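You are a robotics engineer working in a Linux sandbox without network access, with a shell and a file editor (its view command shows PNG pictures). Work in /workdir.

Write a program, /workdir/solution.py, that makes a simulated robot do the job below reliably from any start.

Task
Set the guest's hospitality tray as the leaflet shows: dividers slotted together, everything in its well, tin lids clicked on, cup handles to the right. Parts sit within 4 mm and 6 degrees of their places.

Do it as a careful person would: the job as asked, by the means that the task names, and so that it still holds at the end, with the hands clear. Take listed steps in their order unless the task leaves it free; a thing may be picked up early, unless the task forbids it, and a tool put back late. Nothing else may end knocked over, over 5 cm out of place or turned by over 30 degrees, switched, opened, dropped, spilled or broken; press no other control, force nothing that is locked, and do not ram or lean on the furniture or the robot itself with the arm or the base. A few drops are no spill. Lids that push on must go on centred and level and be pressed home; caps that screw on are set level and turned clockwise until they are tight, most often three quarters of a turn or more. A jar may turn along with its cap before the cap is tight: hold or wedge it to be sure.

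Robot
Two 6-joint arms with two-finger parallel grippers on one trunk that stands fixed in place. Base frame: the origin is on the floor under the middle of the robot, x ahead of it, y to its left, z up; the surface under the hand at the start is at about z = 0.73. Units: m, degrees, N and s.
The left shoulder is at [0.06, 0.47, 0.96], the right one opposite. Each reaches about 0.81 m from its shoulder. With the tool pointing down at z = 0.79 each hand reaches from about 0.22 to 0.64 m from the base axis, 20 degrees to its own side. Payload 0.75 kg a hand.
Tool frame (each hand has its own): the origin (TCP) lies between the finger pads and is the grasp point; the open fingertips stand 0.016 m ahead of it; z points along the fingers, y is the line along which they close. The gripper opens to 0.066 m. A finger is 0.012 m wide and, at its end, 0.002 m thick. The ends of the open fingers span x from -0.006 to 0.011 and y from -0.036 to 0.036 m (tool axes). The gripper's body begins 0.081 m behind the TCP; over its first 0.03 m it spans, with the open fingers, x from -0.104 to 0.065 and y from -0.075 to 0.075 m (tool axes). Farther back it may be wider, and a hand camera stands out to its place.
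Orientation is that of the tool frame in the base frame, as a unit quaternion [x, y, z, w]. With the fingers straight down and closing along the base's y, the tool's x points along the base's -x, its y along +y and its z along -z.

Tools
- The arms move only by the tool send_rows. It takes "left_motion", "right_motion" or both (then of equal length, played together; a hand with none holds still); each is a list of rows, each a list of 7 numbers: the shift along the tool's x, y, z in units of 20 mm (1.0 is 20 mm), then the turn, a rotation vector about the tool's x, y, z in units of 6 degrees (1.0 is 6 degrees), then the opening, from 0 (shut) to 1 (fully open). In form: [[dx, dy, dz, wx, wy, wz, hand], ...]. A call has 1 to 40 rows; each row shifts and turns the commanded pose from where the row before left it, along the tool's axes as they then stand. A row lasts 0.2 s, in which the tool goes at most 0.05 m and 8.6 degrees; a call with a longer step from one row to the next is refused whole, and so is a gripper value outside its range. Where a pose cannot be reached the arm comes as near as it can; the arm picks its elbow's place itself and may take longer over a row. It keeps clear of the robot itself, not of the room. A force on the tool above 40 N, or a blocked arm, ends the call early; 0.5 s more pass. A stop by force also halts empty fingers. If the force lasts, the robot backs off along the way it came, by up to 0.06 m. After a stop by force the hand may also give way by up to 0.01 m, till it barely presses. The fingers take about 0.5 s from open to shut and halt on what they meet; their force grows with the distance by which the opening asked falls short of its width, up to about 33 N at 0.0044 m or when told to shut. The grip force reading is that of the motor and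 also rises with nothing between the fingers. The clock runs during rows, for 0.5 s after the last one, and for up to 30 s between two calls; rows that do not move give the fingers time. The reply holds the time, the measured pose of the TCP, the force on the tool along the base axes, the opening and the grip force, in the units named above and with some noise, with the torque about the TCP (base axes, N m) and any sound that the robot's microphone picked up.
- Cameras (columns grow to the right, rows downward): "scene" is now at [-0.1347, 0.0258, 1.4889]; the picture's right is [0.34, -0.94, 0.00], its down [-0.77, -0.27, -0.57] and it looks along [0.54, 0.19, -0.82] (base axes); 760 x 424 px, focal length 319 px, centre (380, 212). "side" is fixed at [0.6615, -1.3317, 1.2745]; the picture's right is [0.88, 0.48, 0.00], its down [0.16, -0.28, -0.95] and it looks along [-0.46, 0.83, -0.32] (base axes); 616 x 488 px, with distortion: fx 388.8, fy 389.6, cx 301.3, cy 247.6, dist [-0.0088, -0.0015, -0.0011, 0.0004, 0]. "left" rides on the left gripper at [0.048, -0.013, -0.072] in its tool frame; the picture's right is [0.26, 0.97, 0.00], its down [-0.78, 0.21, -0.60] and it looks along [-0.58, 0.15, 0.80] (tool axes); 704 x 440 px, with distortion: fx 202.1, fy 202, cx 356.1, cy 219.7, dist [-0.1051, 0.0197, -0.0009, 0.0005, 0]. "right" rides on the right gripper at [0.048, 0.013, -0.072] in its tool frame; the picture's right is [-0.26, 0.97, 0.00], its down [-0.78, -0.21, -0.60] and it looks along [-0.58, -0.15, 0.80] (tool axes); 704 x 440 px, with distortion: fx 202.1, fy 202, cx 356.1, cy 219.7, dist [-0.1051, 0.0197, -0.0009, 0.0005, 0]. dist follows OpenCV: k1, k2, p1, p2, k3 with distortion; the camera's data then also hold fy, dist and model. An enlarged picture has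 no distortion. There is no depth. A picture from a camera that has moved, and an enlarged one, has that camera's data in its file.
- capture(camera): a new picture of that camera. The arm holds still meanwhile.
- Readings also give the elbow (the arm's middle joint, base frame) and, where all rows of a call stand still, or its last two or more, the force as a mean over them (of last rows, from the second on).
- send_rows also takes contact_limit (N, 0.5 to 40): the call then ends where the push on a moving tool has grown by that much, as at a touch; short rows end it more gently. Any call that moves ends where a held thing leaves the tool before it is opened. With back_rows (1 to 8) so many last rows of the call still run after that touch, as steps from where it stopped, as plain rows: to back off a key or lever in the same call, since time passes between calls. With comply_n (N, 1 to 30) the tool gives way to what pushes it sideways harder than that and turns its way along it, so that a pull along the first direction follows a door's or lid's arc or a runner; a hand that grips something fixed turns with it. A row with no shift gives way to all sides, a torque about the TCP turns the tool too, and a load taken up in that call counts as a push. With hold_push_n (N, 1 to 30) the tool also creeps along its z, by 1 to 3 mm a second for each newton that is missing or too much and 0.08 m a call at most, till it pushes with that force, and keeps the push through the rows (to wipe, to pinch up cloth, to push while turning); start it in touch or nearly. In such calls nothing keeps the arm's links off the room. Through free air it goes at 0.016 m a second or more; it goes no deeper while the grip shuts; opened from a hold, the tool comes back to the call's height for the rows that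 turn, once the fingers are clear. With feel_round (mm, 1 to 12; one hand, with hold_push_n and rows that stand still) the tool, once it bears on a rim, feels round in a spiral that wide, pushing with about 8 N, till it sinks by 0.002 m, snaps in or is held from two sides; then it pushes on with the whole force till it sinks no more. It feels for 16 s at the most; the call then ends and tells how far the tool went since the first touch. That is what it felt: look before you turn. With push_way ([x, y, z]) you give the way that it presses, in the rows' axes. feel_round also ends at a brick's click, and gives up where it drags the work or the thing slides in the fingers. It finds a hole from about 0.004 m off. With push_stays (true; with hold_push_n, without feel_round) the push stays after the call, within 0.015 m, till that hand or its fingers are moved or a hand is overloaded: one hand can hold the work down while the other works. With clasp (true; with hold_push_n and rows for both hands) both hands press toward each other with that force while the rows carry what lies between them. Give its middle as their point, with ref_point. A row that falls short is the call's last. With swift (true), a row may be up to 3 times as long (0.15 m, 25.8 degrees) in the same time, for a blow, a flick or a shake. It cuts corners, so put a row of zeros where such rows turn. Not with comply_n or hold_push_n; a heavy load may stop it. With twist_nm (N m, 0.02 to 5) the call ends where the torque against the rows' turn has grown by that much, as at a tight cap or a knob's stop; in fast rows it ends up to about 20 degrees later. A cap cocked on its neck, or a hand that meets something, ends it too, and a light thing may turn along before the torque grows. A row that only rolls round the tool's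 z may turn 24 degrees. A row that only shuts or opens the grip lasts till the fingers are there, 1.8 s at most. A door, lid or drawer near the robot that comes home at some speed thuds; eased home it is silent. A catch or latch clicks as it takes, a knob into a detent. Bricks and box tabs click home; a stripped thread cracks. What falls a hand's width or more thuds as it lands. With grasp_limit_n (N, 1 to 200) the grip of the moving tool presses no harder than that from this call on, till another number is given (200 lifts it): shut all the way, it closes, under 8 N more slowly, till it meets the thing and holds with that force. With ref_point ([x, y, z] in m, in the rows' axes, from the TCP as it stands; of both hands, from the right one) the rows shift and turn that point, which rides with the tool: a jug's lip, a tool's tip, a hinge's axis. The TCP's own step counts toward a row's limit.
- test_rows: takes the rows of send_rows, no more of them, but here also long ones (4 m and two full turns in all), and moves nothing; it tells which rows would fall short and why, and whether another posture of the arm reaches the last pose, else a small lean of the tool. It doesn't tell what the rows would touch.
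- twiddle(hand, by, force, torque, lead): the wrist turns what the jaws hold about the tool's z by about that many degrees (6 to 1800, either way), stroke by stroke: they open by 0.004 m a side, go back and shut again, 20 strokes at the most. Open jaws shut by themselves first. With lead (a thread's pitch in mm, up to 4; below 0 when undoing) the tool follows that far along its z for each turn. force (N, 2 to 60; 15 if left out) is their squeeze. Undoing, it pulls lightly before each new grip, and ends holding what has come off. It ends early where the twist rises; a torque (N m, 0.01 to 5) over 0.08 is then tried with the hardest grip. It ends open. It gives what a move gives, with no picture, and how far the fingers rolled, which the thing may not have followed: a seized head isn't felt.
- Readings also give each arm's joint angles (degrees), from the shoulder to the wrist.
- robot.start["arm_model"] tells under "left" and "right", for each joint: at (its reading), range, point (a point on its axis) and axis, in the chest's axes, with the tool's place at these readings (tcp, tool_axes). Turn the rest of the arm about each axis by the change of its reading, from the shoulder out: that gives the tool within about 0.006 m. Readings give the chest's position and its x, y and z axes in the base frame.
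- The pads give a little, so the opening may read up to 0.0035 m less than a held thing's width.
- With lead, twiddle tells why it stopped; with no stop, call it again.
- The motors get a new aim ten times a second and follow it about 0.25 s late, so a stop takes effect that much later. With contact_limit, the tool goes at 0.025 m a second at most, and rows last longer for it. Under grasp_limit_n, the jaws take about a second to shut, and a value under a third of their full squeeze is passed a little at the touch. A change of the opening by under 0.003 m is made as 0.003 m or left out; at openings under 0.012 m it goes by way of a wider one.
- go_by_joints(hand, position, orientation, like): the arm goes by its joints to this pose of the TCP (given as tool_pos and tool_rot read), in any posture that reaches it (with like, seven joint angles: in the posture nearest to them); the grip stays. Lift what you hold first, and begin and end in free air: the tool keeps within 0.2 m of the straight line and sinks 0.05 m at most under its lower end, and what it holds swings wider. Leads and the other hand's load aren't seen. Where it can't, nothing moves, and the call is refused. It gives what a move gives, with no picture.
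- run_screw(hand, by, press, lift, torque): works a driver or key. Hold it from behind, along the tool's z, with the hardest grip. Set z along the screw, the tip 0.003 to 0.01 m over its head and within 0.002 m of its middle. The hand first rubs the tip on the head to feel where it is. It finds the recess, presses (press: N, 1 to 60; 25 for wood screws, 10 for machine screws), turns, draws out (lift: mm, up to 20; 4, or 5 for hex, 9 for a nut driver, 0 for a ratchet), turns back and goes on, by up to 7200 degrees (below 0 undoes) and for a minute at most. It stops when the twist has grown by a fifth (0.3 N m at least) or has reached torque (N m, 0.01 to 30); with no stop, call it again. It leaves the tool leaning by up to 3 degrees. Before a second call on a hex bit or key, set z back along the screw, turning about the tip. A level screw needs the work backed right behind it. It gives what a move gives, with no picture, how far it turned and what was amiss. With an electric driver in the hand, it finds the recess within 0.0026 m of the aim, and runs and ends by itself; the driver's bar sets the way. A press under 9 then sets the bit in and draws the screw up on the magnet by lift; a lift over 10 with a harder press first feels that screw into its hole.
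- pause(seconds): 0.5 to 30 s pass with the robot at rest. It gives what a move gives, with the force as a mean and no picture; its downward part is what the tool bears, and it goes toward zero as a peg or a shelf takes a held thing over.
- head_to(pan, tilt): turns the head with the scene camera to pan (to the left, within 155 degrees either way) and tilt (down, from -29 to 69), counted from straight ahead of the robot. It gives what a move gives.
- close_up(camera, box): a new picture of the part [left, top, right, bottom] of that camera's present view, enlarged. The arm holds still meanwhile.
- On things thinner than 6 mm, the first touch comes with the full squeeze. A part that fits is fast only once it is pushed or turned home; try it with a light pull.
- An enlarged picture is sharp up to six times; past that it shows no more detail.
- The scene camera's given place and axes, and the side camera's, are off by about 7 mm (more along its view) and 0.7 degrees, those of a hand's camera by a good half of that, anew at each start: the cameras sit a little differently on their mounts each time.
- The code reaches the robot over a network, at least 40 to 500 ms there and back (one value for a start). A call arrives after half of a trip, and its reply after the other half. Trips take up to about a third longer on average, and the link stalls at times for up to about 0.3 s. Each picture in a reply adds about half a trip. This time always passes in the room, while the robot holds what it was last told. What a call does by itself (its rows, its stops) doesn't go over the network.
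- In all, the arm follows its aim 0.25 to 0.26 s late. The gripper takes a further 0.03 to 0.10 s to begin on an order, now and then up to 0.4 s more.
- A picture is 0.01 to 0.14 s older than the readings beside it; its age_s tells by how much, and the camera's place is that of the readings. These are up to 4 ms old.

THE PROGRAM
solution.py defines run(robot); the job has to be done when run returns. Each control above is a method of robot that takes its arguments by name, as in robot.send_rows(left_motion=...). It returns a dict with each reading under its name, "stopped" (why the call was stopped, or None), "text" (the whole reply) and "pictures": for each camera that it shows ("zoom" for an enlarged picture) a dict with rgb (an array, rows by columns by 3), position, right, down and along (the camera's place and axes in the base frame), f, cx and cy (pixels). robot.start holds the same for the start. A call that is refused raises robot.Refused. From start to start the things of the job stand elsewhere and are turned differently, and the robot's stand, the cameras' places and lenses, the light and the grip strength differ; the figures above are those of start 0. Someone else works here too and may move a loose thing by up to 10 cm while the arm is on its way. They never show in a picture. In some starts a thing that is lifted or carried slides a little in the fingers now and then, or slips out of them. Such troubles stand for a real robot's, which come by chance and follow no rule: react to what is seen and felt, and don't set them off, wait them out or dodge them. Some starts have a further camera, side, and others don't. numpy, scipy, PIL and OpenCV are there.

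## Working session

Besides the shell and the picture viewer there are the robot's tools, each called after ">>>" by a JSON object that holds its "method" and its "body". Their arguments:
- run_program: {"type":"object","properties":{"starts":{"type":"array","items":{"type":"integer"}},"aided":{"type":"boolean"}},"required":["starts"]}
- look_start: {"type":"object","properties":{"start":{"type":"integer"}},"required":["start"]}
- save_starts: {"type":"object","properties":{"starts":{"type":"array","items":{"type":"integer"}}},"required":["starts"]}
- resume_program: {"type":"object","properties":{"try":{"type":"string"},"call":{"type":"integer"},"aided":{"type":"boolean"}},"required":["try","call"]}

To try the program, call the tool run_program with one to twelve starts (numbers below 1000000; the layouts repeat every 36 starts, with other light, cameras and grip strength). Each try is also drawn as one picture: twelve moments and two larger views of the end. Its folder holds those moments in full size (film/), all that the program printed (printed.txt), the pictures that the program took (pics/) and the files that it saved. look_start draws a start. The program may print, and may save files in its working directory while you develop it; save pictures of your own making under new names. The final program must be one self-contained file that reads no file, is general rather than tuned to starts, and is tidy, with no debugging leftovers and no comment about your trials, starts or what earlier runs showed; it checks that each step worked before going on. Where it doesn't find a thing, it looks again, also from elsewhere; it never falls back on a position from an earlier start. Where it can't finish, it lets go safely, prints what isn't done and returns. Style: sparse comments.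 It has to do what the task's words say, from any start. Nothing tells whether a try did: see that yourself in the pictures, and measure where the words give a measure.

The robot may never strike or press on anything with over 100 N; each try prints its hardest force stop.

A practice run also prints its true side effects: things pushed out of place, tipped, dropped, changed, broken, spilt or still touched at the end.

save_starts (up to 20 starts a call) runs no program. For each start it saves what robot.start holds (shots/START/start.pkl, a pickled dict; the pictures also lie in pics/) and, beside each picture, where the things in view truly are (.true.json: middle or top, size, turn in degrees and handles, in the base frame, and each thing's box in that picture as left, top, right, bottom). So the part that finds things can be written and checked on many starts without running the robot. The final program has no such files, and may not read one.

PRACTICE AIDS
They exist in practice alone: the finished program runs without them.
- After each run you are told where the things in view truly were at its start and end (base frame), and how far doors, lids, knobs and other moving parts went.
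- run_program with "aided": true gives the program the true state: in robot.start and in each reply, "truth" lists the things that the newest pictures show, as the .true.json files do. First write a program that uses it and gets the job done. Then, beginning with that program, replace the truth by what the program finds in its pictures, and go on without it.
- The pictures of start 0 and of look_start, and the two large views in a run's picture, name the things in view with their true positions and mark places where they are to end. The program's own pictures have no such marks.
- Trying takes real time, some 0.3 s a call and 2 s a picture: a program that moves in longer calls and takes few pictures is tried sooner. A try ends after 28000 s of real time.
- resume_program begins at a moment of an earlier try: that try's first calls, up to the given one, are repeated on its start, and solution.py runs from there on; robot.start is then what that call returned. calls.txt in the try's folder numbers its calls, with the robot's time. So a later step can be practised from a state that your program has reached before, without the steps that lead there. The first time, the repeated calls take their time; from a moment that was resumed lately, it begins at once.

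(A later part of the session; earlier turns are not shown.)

```bash
cd /workdir && cat src/50_find* src/60_plan*
```

```text
AREA = np.array([(0.2, -0.66), (0.84, 0.72)])


def tint(rgb):
    """Colour without brightness: red against green, and both against blue."""
    rgb = np.asarray(rgb, np.float32)
    r, g, b = np.moveaxis(rgb, -1, 0)
    return np.stack([r - g, (r + g) / 2 - b], -1) / (rgb.max(-1)[..., None] + 10)


class Overhead:
    """A picture redrawn as from above; it is true for what lies at height z."""

    def __init__(self, view, z, cell, area=AREA):
        self.origin, self.cell = area[0], cell
        X, Y = np.meshgrid(*(np.arange(a, b, cell) for a, b in area.T), indexing="ij")
        P = apply(inv(view.T), np.stack([X, Y, 0 * X + z], -1))
        uv = view.pixels(P)
        self.seen = view.clear(uv) & (P[..., 2] > 0.02)
        blur = max(0.3, 0.35 * cell * view.f[0] / (view.T[2, 3] - z) * 0.7)
        self.rgb = cv2.remap(cv2.GaussianBlur(view.rgb, (0, 0), blur), uv.astype(np.float32), None, cv2.INTER_LINEAR, borderMode=cv2.BORDER_REPLICATE)

    def grain(self):
        """The edges' directions, as two layers: the cosine and the sine of twice their angle."""
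        x = np.sqrt(self.rgb.astype(np.float32) + 6) * 16
        x = cv2.GaussianBlur(cv2.transform(x, np.array([[0.33, 0.4, 0.27], [0.9, -0.9, 0], [0.4, 0.4, -0.8]], np.float32)), (0, 0), 0.7)
        gx, gy = (cv2.Scharr(x, cv2.CV_32F, *d, scale=1 / 32) for d in ((0, 1), (1, 0)))
        xx, xy, yy = ((a * b).sum(-1) for a, b in ((gx, gx), (gx, gy), (gy, gy)))
        scale = self.seen / (xx + yy + 12)
        return [((yy - xx) * scale).astype(np.float32), (-2 * xy * scale).astype(np.float32)]

    def response(self, layer, P, weights):
        n = int(np.abs(P[:, :2]).max() / self.cell) + 2
        kernel = np.zeros((2 * n + 1,) * 2, np.float32)
        np.add.at(kernel, tuple(np.rint(P[:, :2] / self.cell).astype(int).T + n), weights)
        return cv2.filter2D(layer, -1, kernel, borderType=cv2.BORDER_CONSTANT)

    def edge_response(self, grain, P, t):
        a = 2 * np.arctan2(t[:, 1], t[:, 0])
        return self.response(grain[0], P, np.cos(a) / len(a)) + self.response(grain[1], P, np.sin(a) / len(a))

    def peaks(self, score, yaws, count, apart, least):
        """The best places (x, y, yaw) of score(yaw), a map like this one."""
        best, way = np.full(self.seen.shape, -9, np.float32), np.zeros(self.seen.shape)
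        for yaw in yaws:
            s = score(yaw)
            way[s > best] = yaw
            best = np.maximum(best, s)
        found = []
        while len(found) < count and best.max() > least:
            i, j = np.unravel_index(best.argmax(), best.shape)
            found.append((*(self.origin + np.array([i, j]) * self.cell), way[i, j]))
            cv2.circle(best, (int(j), int(i)), int(apart / self.cell), -9, -1)
        return found


def patch(x0, x1, y0, y1, weight):
    """Rows of x, y and weight that fill a rectangle given in mm."""
    P = np.array([(x, y) for x in np.arange(x0, x1, 1.9) for y in np.arange(y0, y1, 1.9)]) * MM
    return np.c_[P, np.full(len(P), weight / len(P))]


def stencil_peaks(top, layer, stencil, yaws, count):
    layer = (layer * top.seen).astype(np.float32)
    return top.peaks(lambda yaw: top.response(layer, stencil[:, :2] @ turn_z(yaw)[:2, :2].T, stencil[:, 2]), yaws, count, 0.03, 0.2)


def masked(view, C, shape, T, others, margin=0.012):
    """A sight of the part of a picture around a shape, with what the other things hide of it blanked out."""
    seen = apply(inv(C) @ T, shape.skin)
    far = max(np.median(seen[:, 2]), 0.05)
    part = view.part(seen[seen[:, 2] > min(0.01, seen[:, 2].max() - 1e-6)], 10 + margin * view.f[0] / far)
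    mask = part.blind.copy()
    for other_shape, other in others:
        for hull in other_shape.hulls:
            P = apply(inv(C) @ other, hull)
            part.cover(mask, P, 1.5 + 0.0012 * view.f[0] / max(np.median(P[:, 2]), 0.05))
    return part, C, mask


def in_front(things, thing, eye):
    """The things that may hide this one from the eye."""
    def far(t):
        return norm(t.middle[:2] - eye[:2])

    def before(t):
        if thing.kind.name == "tray" or t.kind.name == "tray":
            return t.kind.name != "tray"
        for a, b, sign in ((t, thing, 1), (thing, t, -1)):
            if isinstance(a.shape, Divider) and not isinstance(b.shape, Divider):
                return sign * np.prod(apply(inv(a.T), [eye, b.middle])[:, 1]) < 0
        if norm(t.middle[:2] - thing.middle[:2]) < 0.015:
            return t.middle[2] > thing.middle[2]
        return far(t) < far(thing) or isinstance(t.shape, Divider)

    return [(t.shape, t.T) for t in things if t is not thing and before(t)]


def colour_error(thing, view, C, mask):
    """How far the colour that a thing shows is from that of its kind."""
    eye = apply(inv(thing.T), C[:3, 3]) / MM
    P = ring(*thing.kind.ring, 2.0)[0]
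    uv = view.pixels(apply(inv(C) @ thing.T, P[~thing.shape.hides(P, eye)] * MM))
    u, v = np.rint(uv[view.clear(uv, mask)]).astype(int).T
    if len(u) < 4:
        return 1.0
    rgb = view.rgb[v, u]
    dull = thing.kind.colour == WHITE and np.median(rgb) < 0.9 * np.median(view.rgb)
    return float(np.percentile(np.linalg.norm(tint(rgb) - thing.kind.colour, axis=1), 40)) + dull


def face_handle(cup, view, C, mask):
    """Turns a cup to where the picture shows its handle."""
    def support(yaw):
        T = inv(C) @ cup.T @ flat(0, 0, 0, yaw)
        P, t = cup.shape.handle(inv(T)[:3, 3] / MM, 1.5)
        uv, ahead = (view.pixels(apply(T, Q * MM)) for Q in (P, P + 0.1 * t))
        ok = view.clear(uv, mask)
        if not ok.any():
            return 0.0
        offset, weight = view.edges(uv[ok], unit(ahead - uv)[ok, ::-1] * (-1, 1), 2)
        return (weight * np.exp(-offset ** 2 / 2)).sum() / (ok.sum() + 12)

    cup.T = cup.T @ flat(0, 0, 0, max(np.arange(0, 360, 2) * DEG, key=support))


def find_tray(view, things):
    """The tray's best fit anywhere in a picture."""
    top = Overhead(view, TABLE + RIM * MM, 3 * MM)
    grain = [cv2.GaussianBlur(layer, (0, 0), 1.0) for layer in top.grain()]
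    rim = [(x * (OUTER[0] - 3), y * (OUTER[1] - 3), 0) for x, y in ((-1, -1), (1, -1), (1, 1), (-1, 1))]
    P, t = joined([line(rim[i - 1], rim[i], 2) for i in range(4)])
    shape, fits = KINDS["tray"].shape, []
    for x, y, yaw in top.peaks(lambda a: top.edge_response(grain, P @ turn_z(a).T * MM, t @ turn_z(a).T), np.arange(0, 180, 2) * DEG, 4, 0.025, 0.1):
        sight = masked(view, view.T, shape, flat(x, y, TABLE, yaw), [], 0.03)
        for T in (flat(x, y, TABLE, yaw), flat(x, y, TABLE, yaw + np.pi)):
            mask = masked(view, view.T, shape, T, [(t.shape, T @ t.seat) for t in things if t.seat is not None], 0.03)[2]
            fits.append(locate(shape, T, spread(np.array([7, 7, 8]), np.array([0.7, 0.7, 1.5])), [(sight[0], view.T, mask if mask.shape == sight[2].shape else None)]))
        if any(fit.good(0.7) for fit in fits):
            break
    return max(fits, key=lambda fit: fit.match, default=None)


def find_leaflet(view):
    """The leaflet's pose, if the picture shows it."""
    top, sheet = Overhead(view, TABLE, 4 * MM, AREA + ((0, 0), (0.06, 0))), Sheet()
    light = cv2.morphologyEx(top.rgb.min(-1), cv2.MORPH_CLOSE, np.ones((3, 3), np.uint8))
    ground, paper = np.percentile(light[top.seen], (50, 96))
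    half = sheet.half / MM
    stencil = np.vstack([patch(1, 20, -half, half, 1), patch(-20, -1, -half, half, -1)] +
                        [patch(0, 70, s * (half + d) - 7, s * (half + d) + 7, w) for s in (-1, 1) for d, w in ((-7, 0.3), (14, -0.3))])
    fits = []
    for x, y, yaw in stencil_peaks(top, np.clip((light - ground) / max(paper - ground, 1), 0, 1), stencil, np.arange(-30, 31, 1.5) * DEG, 3):
        T = flat(x, y, TABLE, yaw) @ pose(R=rot((0, sheet.lean, 0)))
        fits.append(locate(sheet, T, spread(np.array([8, 8, 1]), np.array([0.2, 2, 1.5])), [masked(view, view.T, sheet, T, [], 0.03)]))
    best = max(fits, key=lambda fit: fit.match, default=None)
    return best.T if best and best.good(0.45) else None


def find_divider(kind, view, things):
    """A divider that stands in its holder; which way round it stands is only a guess."""
    rest = copy.copy(view)
    rest.blind = view.blind.copy()
    for thing in things:
        rest.cover(rest.blind, apply(inv(view.T) @ thing.T, thing.shape.skin))
    top = Overhead(rest, TABLE + 0.036, 2 * MM)
    wood = np.exp(-(np.linalg.norm(tint(top.rgb) - WOOD, axis=-1) / 0.22) ** 4)
    half = kind.shape.radius / MM
    stencil = np.vstack([patch(-half, half, -2, 2, 1)] + [patch(-half, half, s * 48 - 4, s * 48 + 4, -0.4) for s in (-1, 1)] +
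                        [patch(s * (half + d) - 10, s * (half + d) + 10, -3, 3, w) for s in (-1, 1) for d, w in ((-10, 0.2), (14, -0.4))])
    shape, best = Divider(2 * half, kind.shape.slot, kind.shape.slot_up, HOLDERS[kind.name]), None
    for x, y, yaw in stencil_peaks(top, wood, stencil, np.arange(-45, 135, 2) * DEG, 4):
        for turn in (0, np.pi):
            thing = Thing(kind, flat(x, y, TABLE + 0.004, yaw + turn), spread(np.array([8, 8, 0.7]), np.array([0.3, 0.3, 1.5])), shape)
            fit = locate(shape, thing.T, thing.cov, [masked(view, view.T, shape, thing.T, in_front(things, thing, view.T[:3, 3]), 0.025)])
            if fit.good(0.55, 120) and (best is None or fit.match > best[0]):
                best = fit.match, Thing(kind, fit.T, spread(np.array([2, 2, 1]), np.array([1, 0.3, 0.5])), shape)


def find_round(view, wanted, things, area=AREA, least=0.6):
    """Finds the wanted kinds of round things where they stand upright on the table, beside the things already known."""
    wanted, things, found, trials = list(wanted), list(things), [], []
    eye, cov = view.T[:3, 3], spread(np.array([2.5, 2.5, 0.7]), np.array([0.3, 0.3, 1]))
    for shape in dict.fromkeys(kind.shape for kind in wanted):
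        top = Overhead(view, TABLE + shape.crown[0][1] * MM, 1.3 * MM, area)
        P, t = joined([ring(r, 0, 1.0)[:2] for r, _ in shape.crown])
        grain = [cv2.GaussianBlur(layer, (0, 0), 0.6) for layer in top.grain()]
        for x, y, _ in top.peaks(lambda yaw: top.edge_response(grain, P * MM, t), [0], 14, 0.012, 0.15):
            trials += [Thing(kind, flat(x, y, TABLE), cov) for kind in dict.fromkeys(wanted) if kind.shape is shape]

    def rated(trial):
        sight = masked(view, view.T, trial.shape, trial.T, in_front(things, trial, eye))
        error = colour_error(trial, *sight)
        if error > 0.5:
            return 0.0
        body = BODIES.get(trial.shape, trial.shape)
        fit = refine(body, trial.T, trial.T, cov, [sight], (4, 3, 2))
        trial.T, trial.sight = fit.T, sight
        return fit.match * min(1, fit.count / 30) - 1.5 * max(0, colour_error(trial, *sight) - 0.2)

    def free(trial):
        return not any(overlap(trial, other) for other in things)

    for _ in range(2):
        scores = [(rated(trial), i) for i, trial in enumerate(trials) if trial.kind in wanted and free(trial)]
        for score, i in sorted(scores, reverse=True):
            trial = trials[i]
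            if score > least and trial.kind in wanted and free(trial) and (not found or rated(trial) > least):
                if trial.shape is CUP:
                    face_handle(trial, *trial.sight)
                trial.cov, trial.sight = spread(np.array([1.5, 1.5, 0.7]), np.array([0.3, 0.3, 8])), None
                wanted.remove(trial.kind)
                things.append(trial)
                found.append(trial)
    return found


def overlap(thing, other):
    """Whether a round thing would stand where another thing is."""
    x, y, _ = np.abs(apply(inv(other.T), thing.middle)) / MM
    r = thing.shape.radius / MM - 3
    if other.kind.name == "tray":
        return x < OUTER[0] + r and y < OUTER[1] + r
    if isinstance(other.shape, Divider):
        return x < other.shape.radius / MM + r and y < r
    return np.hypot(x, y) < other.shape.radius / MM + r


PAD = np.array([2.5, 0, 8]) * MM
NEAR_RIM = np.array([-53.3, 0, 18]) * MM
TILTS = np.array([(14, 9), (20, 9), (26, 9), (32, 9), (39, 9), (46, 9), (32, 15), (39, 15), (46, 15), (46, 21)]) * DEG


def gripper_points(opening):
    """Spheres (x, y, z, radius) that outline the hand in the tool's frame."""
    half, balls = opening / 2 / MM, []
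    levels, backs, fronts, thicks = (-73, -53, -27, -8, 16.7), (-22, -28, -18, -11, -2), (19, 27, 17, 13, 8), (29, 29, 21, 12, 2.4)
    for z in (16.7, 11, 4, -4, -13, -22, -32, -43, -53, -66):
        back, front, thick = (np.interp(z, levels, v) for v in (backs, fronts, thicks))
        xs, ys = (np.linspace(a, b, int((b - a) / (6 if z > -25 else 14)) + 2) for a, b in ((back, front), (half, half + thick)))
        balls += [(x, s * y, z, 0) for x in xs for y in ys for s in (-1, 1) if x in xs[[0, -1]] or y in ys[[0, -1]]]
    balls += [(x, y, z, 6) for x in (-17, -1, 15) for y in np.linspace(-71, 71, 11) for z in (-77, -95) if x != -1 or abs(y) > 70]
    casing = (14, -98), (14, -122), (-26, -98), (-26, -122), (-52, -124), (-76, -122), (-84, -114), (-100, -109), (-102, -119), (52, -81)
    balls += [(x, y, z, 16) for x, z in casing for y in (-12, 12)] + [(0, 0, z, 37) for z in (-150, -175, -200)]
    return np.array(balls) * MM


class Obstacles:
    """What the arm must keep off: upright cylinders and boxes."""

    def __init__(self, things, fixtures):
        self.cylinders = []
        self.boxes = [(np.eye(4), np.array([-1, -2, 0]), np.array([2, 2, TABLE - 0.005])),
                      (np.eye(4), np.array([-1, -0.62, 0]), np.array([0.185, 0.62, 0.835]))] + list(fixtures)
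        for thing in things:
            if thing.kind.name == "tray":
                (ox, oy), (ix, iy) = OUTER, INNER
                parts = [((-ox, -oy, 0), (ox, oy, FOAM - 5)), BLOCK]
                for s in (-1, 1):
                    parts += [((s * ix, -oy, 0), (s * ox, oy, POSTS)), ((-ox, s * iy, 0), (ox, s * oy, RIM))]
                self.boxes += [(thing.T, *np.sort(np.array(part) * MM, axis=0)) for part in parts]
            elif isinstance(thing.shape, Divider) or tilt_of(thing.T) > 8 * DEG:
                self.boxes.append((thing.T, thing.shape.skin.min(0), thing.shape.skin.max(0)))
            else:
                self.cylinders += [(*apply(thing.T, (x, 0, top)), r) for x, r, top in thing.shape.tiers if r > 0]

    def distance(self, P):
        P = P.astype(np.float32)
        low, high = P.reshape(-1, 3).min(0) - 0.08, P.reshape(-1, 3).max(0) + 0.08
        best = np.full(P.shape[:-1], 0.08, np.float32)
        for x, y, top, r in self.cylinders:
            if low[0] - r < x < high[0] + r and low[1] - r < y < high[1] + r and top > low[2]:
                side, above = np.hypot(P[..., 0] - x, P[..., 1] - y) - r, P[..., 2] - top
                best = np.minimum(best, np.hypot(np.maximum(side, 0), np.maximum(above, 0)) + np.minimum(np.maximum(side, above), 0))
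        for T, lo, hi in self.boxes:
            box = apply(T, corners(lo, hi))
            if (box.min(0) < high).all() and (box.max(0) > low).all():
                d = np.abs((P - apply(T, (lo + hi) / 2).astype(np.float32)) @ T[:3, :3].astype(np.float32)) - ((hi - lo) / 2).astype(np.float32)
                best = np.minimum(best, np.linalg.norm(np.maximum(d, 0), axis=-1) + np.minimum(d.max(-1), 0))
        return best

    def clearance(self, arm, q, opening, load=None):
        """How far the hand, its load (points in the tool's frame) and the forearm keep off, for each set of angles."""
        balls = gripper_points(opening)
        if load is not None:
            balls = np.vstack([balls, np.c_[load, np.zeros(len(load))]])
        T = arm.truly(q)
        elbow, wrist, _ = arm.chain.links(q)
        wrist_now = T[:, :3, 3] - arm.chain.hand * T[:, :3, 2]
        fore = wrist_now[:, None] + (elbow - wrist)[:, None] * np.linspace(0.1, 0.9, 8)[:, None]
        P = np.concatenate([balls[:, :3] @ np.swapaxes(T[:, :3, :3], 1, 2) + T[:, None, :3, 3], fore], 1)
        return (self.distance(P) - np.r_[balls[:, 3], np.full(8, 0.035)]).min(1)


def arm_hulls(arm):
    """Sets of points whose hulls together hold the arm."""
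    elbow, _, _ = arm.chain.links(arm.q)
    T, ball = arm.pose, unit(np.vstack([corners((-1, -1, -1), (1, 1, 1)), np.eye(3), -np.eye(3)]))
    joints = [arm.chain.base + 0.075 * ball, elbow + 0.07 * ball, apply(T, (0, 0, -arm.chain.hand)) + 0.06 * ball]
    hand = gripper_points(arm.width)
    hand = apply(T, (hand[:, None, :3] + (hand[:, None, 3:] + 0.012) * ball).reshape(-1, 3))
    return [np.vstack(pair) for pair in zip(joints, joints[1:] + [hand])]


def lifted(T, dz):
    T = np.array(T)
    T[..., 2, 3] += dz
    return T


class Grasps:
    """The ways to hold a kind of thing: the tool's pose in the thing's frame as it is taken and once it is held."""

    def __init__(self, kind):
        rows = []
        if isinstance(kind.shape, Divider):
            reach = kind.shape.radius - 0.011
            for x in np.linspace(-reach, reach, 17):
                for yaw, lean in np.array([(a, b) for a in (0, 180) for b in range(-10, 46, 8)]) * DEG:
                    keep = self.at((x, 0, kind.grip_height), hand_down(yaw, lean))
                    for tilt in np.array([0, 3, -3, 6, -6, 10, -10]) * DEG:
                        take = self.at((x, 0, kind.grip_height), rot((tilt, 0, 0)) @ keep[:3, :3])
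                        rows.append((take, keep, (x / 0.1) ** 2 + (lean / 0.55) ** 2 + abs(tilt) / DEG * 1.5))
        elif kind.shape is SAUCER:
            # One finger goes under the rim; once it is pinched, the saucer turns till its dish lies flat between the pads.
            for side, pitch in ((a, b * DEG) for a in (1, -1) for b in (36, 40, 44, 48, 52)):
                level = np.array([[0, 0, 1], [side, 0, 0], [0, side, 0]])
                take, keep = (pose(NEAR_RIM, rot((0, a, 0)) @ level) @ pose((-0.003, side * y, -0.0062)) for a, y in ((pitch, 0.006), (19 * DEG, 0.001)))
                rows.append((take, keep, ((pitch - 38 * DEG) / (8 * DEG)) ** 2))
        else:
            yaws = [0] if kind.round else [a + b for a in range(-50, 51, 10) for b in (0, 180)]
            for yaw, lean in np.array([(a, b) for a in yaws for b in range(0, 56, 6)]) * DEG:
                keep = self.at((0, 0, kind.grip_height), hand_down(yaw, lean))
                rows.append((keep, keep, (lean / 0.45) ** 2 + np.sin(yaw) ** 2))
        self.take, self.keep, self.cost = (np.array(column) for column in zip(*rows))

    @staticmethod
    def at(point, R):
        return pose(np.array(point) - R @ PAD, R)


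def turns(kind):
    """The turns about its own axis that leave a kind of thing the same."""
    return np.array([flat(0, 0, 0, a * DEG) for a in (range(0, 360, 10) if kind.round else [0])])


def laying(hold, tilts, well):
    """The hand's poses, in a slot's frame, as it lands a tilted saucer on its far side (that of x), lowers the near rim on
    the open lower finger while it pushes the foot to the far wall of the well, and draws back."""
    def saucer(tilt, far):
        R = rot((0, tilt, 0))
        P = np.insert(SAUCER.profile, 1, 0, 1) @ R.T * MM
        return pose((far - P[-1, 0], 0, max(-P[0, 2], well - P[1:, 2].min())), R)

    land = saucer(tilts[0], 0.054) @ inv(hold)
    R, contact = land[:3, :3], apply(hold, NEAR_RIM)
    contact[1] = -np.sign(R[2, 1]) * 0.007
    steps = np.linspace((tilts[0], 0.053), (tilts[1], 0.0575), int((tilts[0] - tilts[1]) / (6 * DEG)) + 2)[1:]
    path = [pose(apply(saucer(*step), NEAR_RIM) - R @ contact, R) for step in steps]
    return np.array([land, *path, *(pose((-back, 0, 0)) @ path[-1] for back in (0.005, 0.01, 0.016))])


def rate(arm, T, obstacles, opening, rise, least=1.5 * MM):
    """The cost of working at these poses: infinite out of reach or too near something, and rising towards that."""
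    shape, T = T.shape[:-2], T.reshape(-1, 4, 4)
    q = arm.joints(T)
    room = np.minimum(arm.room(q), arm.room(arm.joints(lifted(T, rise))) + 1 * DEG)
    cost = np.full(len(T), np.inf)
    ok = np.flatnonzero(room > 0)
    if len(ok):
        clear = np.concatenate([obstacles.clearance(arm, q[part], opening) for part in np.array_split(ok, len(ok) // 150 + 1)])
        cost[ok] = np.where(clear > least, 6 * np.exp(-(clear - least) / 0.003) + 3 * np.exp(-room[ok] / (2.5 * DEG)), np.inf)
        cost[ok] += 0.15 * (q[ok, 5] - arm.chain.roll) ** 2 + 0.8 * q[ok, 3] ** 2
    return cost.reshape(shape)


def stride(arm, path, step):
    """A path of joint angles cut into rows of at most this length."""
    T = arm.chain.links(path)[2]
    turn = np.arccos(np.clip((np.einsum("nij,nij->n", T[1:, :3, :3], T[:-1, :3, :3]) - 1) / 2, -1, 1))
    length = np.r_[0, np.cumsum(np.maximum(np.linalg.norm(np.diff(T[:, :3, 3], axis=0), axis=1) / step, turn / (7 * DEG)) + 1e-9)]
    at = np.linspace(0, length[-1], int(length[-1]) + 2)[1:]
    return np.stack([np.interp(at, length, column) for column in path.T], -1)


def route(arm, T, obstacles, load, floor=0.0, margin=16 * MM):
    """The lowest free way to a pose: up, across (at the height `floor` or above) and down, as rows of joint angles."""
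    start, best = arm.pose, (-np.inf, None)
    opening = max(arm.width, arm.opening * SPAN)
    for rise, pull in sorted(((a, b) for a in (0, 25, 50, 80, 120, 170, 230) for b in (0, 15, 35, 60)), key=lambda c: c[0] + 3 * c[1]):
        level = max(min(start[2, 3], T[2, 3]), floor) + rise * MM
        up, down = (arm.within_reach(lifted([A] * 12, np.linspace(0, max(level - A[2, 3], 0), 12))) for A in (start, T))
        up[0], down[0] = arm.q, arm.joints(T)
        s = np.linspace(0, 1, 30)[:, None]
        across = up[-1] + (down[-1] - up[-1]) * s + np.sin(np.pi * s) * np.array([0, -0.55, 1, 0, -0.45, 0]) * pull * DEG
        path = np.vstack([up, across, down[::-1]])
        clear = obstacles.clearance(arm, path, opening, load)
        P = arm.truly(path)[:, :3, 3]
        ends = [min(clear[i], margin) - 1.5 * MM + 0.15 * np.linalg.norm((P - P[i])[:, :2], axis=1) for i in (0, -1)]
        slack = (clear - np.minimum(margin, np.minimum(*ends))).min() + min(0, arm.room(across[1:-1]).min() + 2 * DEG)
        if slack > best[0]:
            best = slack, (up, across, down[::-1])
        if slack >= 0:
            break
    if best[0] < -0.6 * margin:
        raise Trouble(f"the {arm.name} arm has no free way")
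    legs = [stride(arm, leg, step) for leg, step in zip(best[1], (0.02, 0.035, 0.02)) if np.abs(leg[-1] - leg[0]).max() > 0.01 * DEG]
    return np.vstack([np.vstack([leg, leg[-1]]) for leg in legs])[:-1] if legs else best[1][2][-1:]
```

```bash
cd /workdir && cat src/70_world*
```

```text
class Slot:
    """A place in the tray, or on the part in another slot. `depth` is how far its part goes down once it enters."""

    def __init__(self, name, x, y, z, depth, yaw=0.0, base=None):
        self.kind, self.seat, self.depth = KINDS[name], flat(x * MM, y * MM, z * MM, yaw), depth * MM
        self.base, self.thing, self.on_tray = base, None, z > 1
        self.hides = 0 if self.kind.shape is LID or not self.on_tray else (FOAM - FLOOR) * MM if name in HOLDERS else self.depth

    def holds(self, T, slack=1.0):
        """Whether a part at T, in the tray's frame, sits here."""
        miss = np.abs(gap(T, self.seat)) / slack
        return norm(miss[:2]) < 3.2 * MM and miss[2] < 2.6 * MM and tilt_of(T) < 4 * DEG and (self.kind.round or miss[5] < 4 * DEG)


def leaflet_order():
    slots = [Slot("long divider", 0, CROSSING[1], FLOOR, POSTS - FLOOR), Slot("short divider", CROSSING[0], 0, FLOOR, 34, 90 * DEG)]
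    for name in ("strong capsule", "mild capsule"):
        slots += [Slot(name, x, y, FOAM, BLOCK[1][2] - FOAM) for x, y, _ in WELLS[name]]

    def wells(*names):
        return [Slot(name, x, y, FLOOR, FOAM - FLOOR) for name in names for x, y, _ in WELLS[name]]

    def on(base, name, z, depth):
        return Slot(name, *base.seat[:2, 3] / MM, FLOOR + z, depth, base=base)

    green, red, bowl = jars = wells("green tin", "red tin", "sugar bowl")
    lids = [on(green, "green lid", 50.5, 9.5), on(red, "red lid", 50.5, 9.5), on(bowl, "sugar lid", 39.4, 6.3)]
    saucers = wells("saucer")[::-1]
    return slots + wells("milk") + jars + lids + saucers + [on(saucer, "cup", 7.7, 4) for saucer in saucers] + wells("bottle")[::-1]


def turned(cov, R):
    return block_diag(R, R) @ cov @ block_diag(R, R).T


class World:
    """What is known of the things, and the looking that keeps it true."""

    def __init__(self, link):
        self.link, self.slots = link, leaflet_order()
        self.things, self.fixtures, self.tray, self.head = [], {}, None, None

    def obstacles(self, *without):
        held = [arm.held for arm in self.link.arms]
        return Obstacles([t for t in self.things if t not in without and t not in held], self.fixtures.values())

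    def goal(self, slot):
        T = self.tray.T @ slot.seat
        if slot.base:
            T[:2, 3] = apply(slot.base.thing.T, slot.seat[:3, 3] - slot.base.seat[:3, 3])[:2]
        return T

    def follow_tray(self):
        for thing in self.things:
            if thing.seat is not None:
                thing.T = self.tray.T @ thing.seat

    def sights(self, thing, views, C, cov):
        margin = min(0.05, 0.004 + 3 * np.sqrt(np.diag(cov)[:3].max()) + 2 * thing.shape.size * np.sqrt(np.diag(cov)[3:5].max()))
        others = in_front(self.things, thing, C[:3, 3])
        return [masked(view, C, thing.shape, thing.T, others, margin) for view in views]

    def observe(self, arm, thing, views, least=0.5):
        """Fits a standing thing in a hand's pictures; what differs from the forecast corrects both the thing and the arm."""
        H = -carry(thing.T[:3, 3] - arm.pose[:3, 3]) @ arm.sensitivity()
        S = H @ arm.P @ H.T + thing.cov
        fit = locate(thing.shape.sunk_to(thing.hidden), thing.T, S, self.sights(thing, views, arm.pose @ arm.mount, S))
        if not fit.good(least):
            return False
        seen, share = gap(fit.T, thing.T), thing.cov @ np.linalg.inv(S)
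        arm.learn(H, S, fit, seen)
        thing.T = nudge(thing.T, share @ seen)
        thing.cov = thing.cov - share @ (S - fit.cov) @ share.T + spread(np.array([0.1, 0.1, 0.05]), np.array([0.01, 0.01, 0.02]))
        if thing.seat is not None:
            thing.seat = inv(self.tray.T) @ thing.T
        self.follow_tray()
        if arm.held:
            arm.held.T = arm.pose @ arm.hold
        return True

    def observe_widely(self, arm, thing, views, least=0.5):
        if self.observe(arm, thing, views, least):
            return True
        cov, thing.cov = thing.cov, thing.cov + spread(np.array([6, 6, 0.5]), np.array([0.3, 0.3, 2]))
        if self.observe(arm, thing, views, least + 0.1):
            return True
        thing.cov = cov
        return False

    def observe_hold(self, arm, views):
        """Measures how the held thing sits in the fingers, where it may have slid or pivoted."""
        thing, T = arm.held, arm.pose
        thing.T = T @ arm.hold
        about_pads = carry(arm.hold[:3, 3] - PAD)
        for shift, turn, least in (((0.5, 0.15, 0.5), (0.3, 1, 0.2), 0.62), ((4, 0.6, 4), (2, 10, 2), 0.5)):
            cov = turned(arm.hold_cov + about_pads @ spread(np.array(shift), np.array(turn)) @ about_pads.T, T[:3, :3])
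            fit = locate(thing.shape.sunk_to(thing.hidden), thing.T, cov, self.sights(thing, views, T @ arm.mount, cov))
            if fit.good(least):
                thing.T, arm.hold, arm.hold_cov = fit.T, inv(T) @ fit.T, turned(fit.cov, T[:3, :3].T)
                return True
        return False

    def overview(self, view):
        """A picture of the head's camera, with the arms marked as blind."""
        view.T = view.told if self.head is None else self.head
        for arm in self.link.arms:
            for hull in arm_hulls(arm):
                view.cover(view.blind, apply(inv(view.T), hull))
        return view

    def loose(self):
        held = [arm.held for arm in self.link.arms]
        return [t for t in self.things if t is not self.tray and t.seat is None and t not in held]

    def check(self, view, thing, shift, turn=1, wide=False):
        """Fits a thing near where it is thought to be."""
        sight = masked(view, view.T, thing.shape, thing.T, in_front(self.things, thing, view.T[:3, 3]))
        shape, cov = thing.shape.sunk_to(thing.hidden), spread(np.array([shift, shift, shift / 2]), np.array([0.3, 0.3, turn]))
        return locate(shape, thing.T, cov, [sight]) if wide else refine(shape, thing.T, thing.T, cov, [sight], (3, 2))

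    def glance(self, arm):
        """Makes sure that the loose things which the head and a hand see still stand where they were."""
        def gone(fit):
            return fit.shown >= 18 and fit.match < 0.42

        scene = View(self.link.call("capture", camera="scene")["pictures"]["scene"])
        for view, closer in ((self.overview(scene), lambda P: self.overview(self.link.panorama(P))), (arm.picture(), arm.enlarged)):
            for thing in self.loose():
                if thing.kind.ring and gone(self.check(view, thing, 2)) and gone(self.check(closer(apply(thing.T, thing.shape.skin)), thing, 3, 8, True)):
                    raise Trouble(f"the {thing.kind.name} has been moved")

    def survey(self):
        """Finds the tray and the loose things with the head's camera. The arms have to be out of the way."""
        (x0, y0), (x1, y1) = AREA
        view = self.overview(self.link.panorama(np.array([(x, y, z) for y in (y0, y1) for x, z in ((x0 + 0.03, TABLE), (x1, TABLE + 0.15))])))
        fit = find_tray(view, self.things)
        if fit is None or not fit.good(0.5, 300):
            raise Trouble("the tray is not to be seen")
        if self.head is None:
            # The tray lies level on the table, which tells how the camera truly sits.
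            level = pose(view.T[:3, 3], flat(0, 0, 0, yaw_of(fit.T))[:3, :3] @ fit.T[:3, :3].T) @ pose(-view.T[:3, 3])
            level = raised(level, TABLE - (level @ fit.T)[2, 3])
            self.head = view.T = level @ view.T
            fit.T = level @ fit.T
            self.tray = Thing(KINDS["tray"], fit.T, None)
        self.tray.T, self.tray.cov = flat(*fit.T[:2, 3], TABLE, yaw_of(fit.T)), spread(np.array([0.4, 0.4, 0.1]), np.array([0.03, 0.03, 0.08]))
        held = [arm.held for arm in self.link.arms]
        self.things = [self.tray] + [t for t in self.things if t.seat is not None or t in held]
        self.follow_tray()
        for slot in self.slots:
            if slot.thing and not any(top.base is slot and top.thing for top in self.slots):
                fit = self.check(view, slot.thing, 1.5, 6)
                if fit.shown >= 40 and not (fit.good(0.42) and slot.holds(inv(self.tray.T) @ fit.T, 1.2)):
                    slot.thing = None
        if "leaflet" not in self.fixtures:
            T = find_leaflet(view)
            if T is not None:
                T = flat(*T[:2, 3], TABLE, yaw_of(T)) @ pose(R=rot((0, 24 * DEG, 0)))
                self.fixtures["leaflet"] = T, np.array([0, -Sheet.half, 0]), np.array([0.12, Sheet.half, Sheet.height])
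        self.things += find_round(view, [kind for kind in self.missing() if kind.ring], self.things)
        for kind in self.missing():
            divider = kind.name in HOLDERS and find_divider(kind, view, self.things)
            if divider:
                self.things.append(divider)
                x, y, z = np.array(HOLDERS[kind.name]) * MM
                self.fixtures.setdefault(kind.name, (divider.T, np.array([-x / 2, -y / 2, -0.004]), np.array([x / 2, y / 2, z - 0.003])))
        return view

    def missing(self):
        kinds = [slot.kind for slot in self.slots]
        for thing in self.things:
            if thing.kind in kinds:
                kinds.remove(thing.kind)
        return kinds
```

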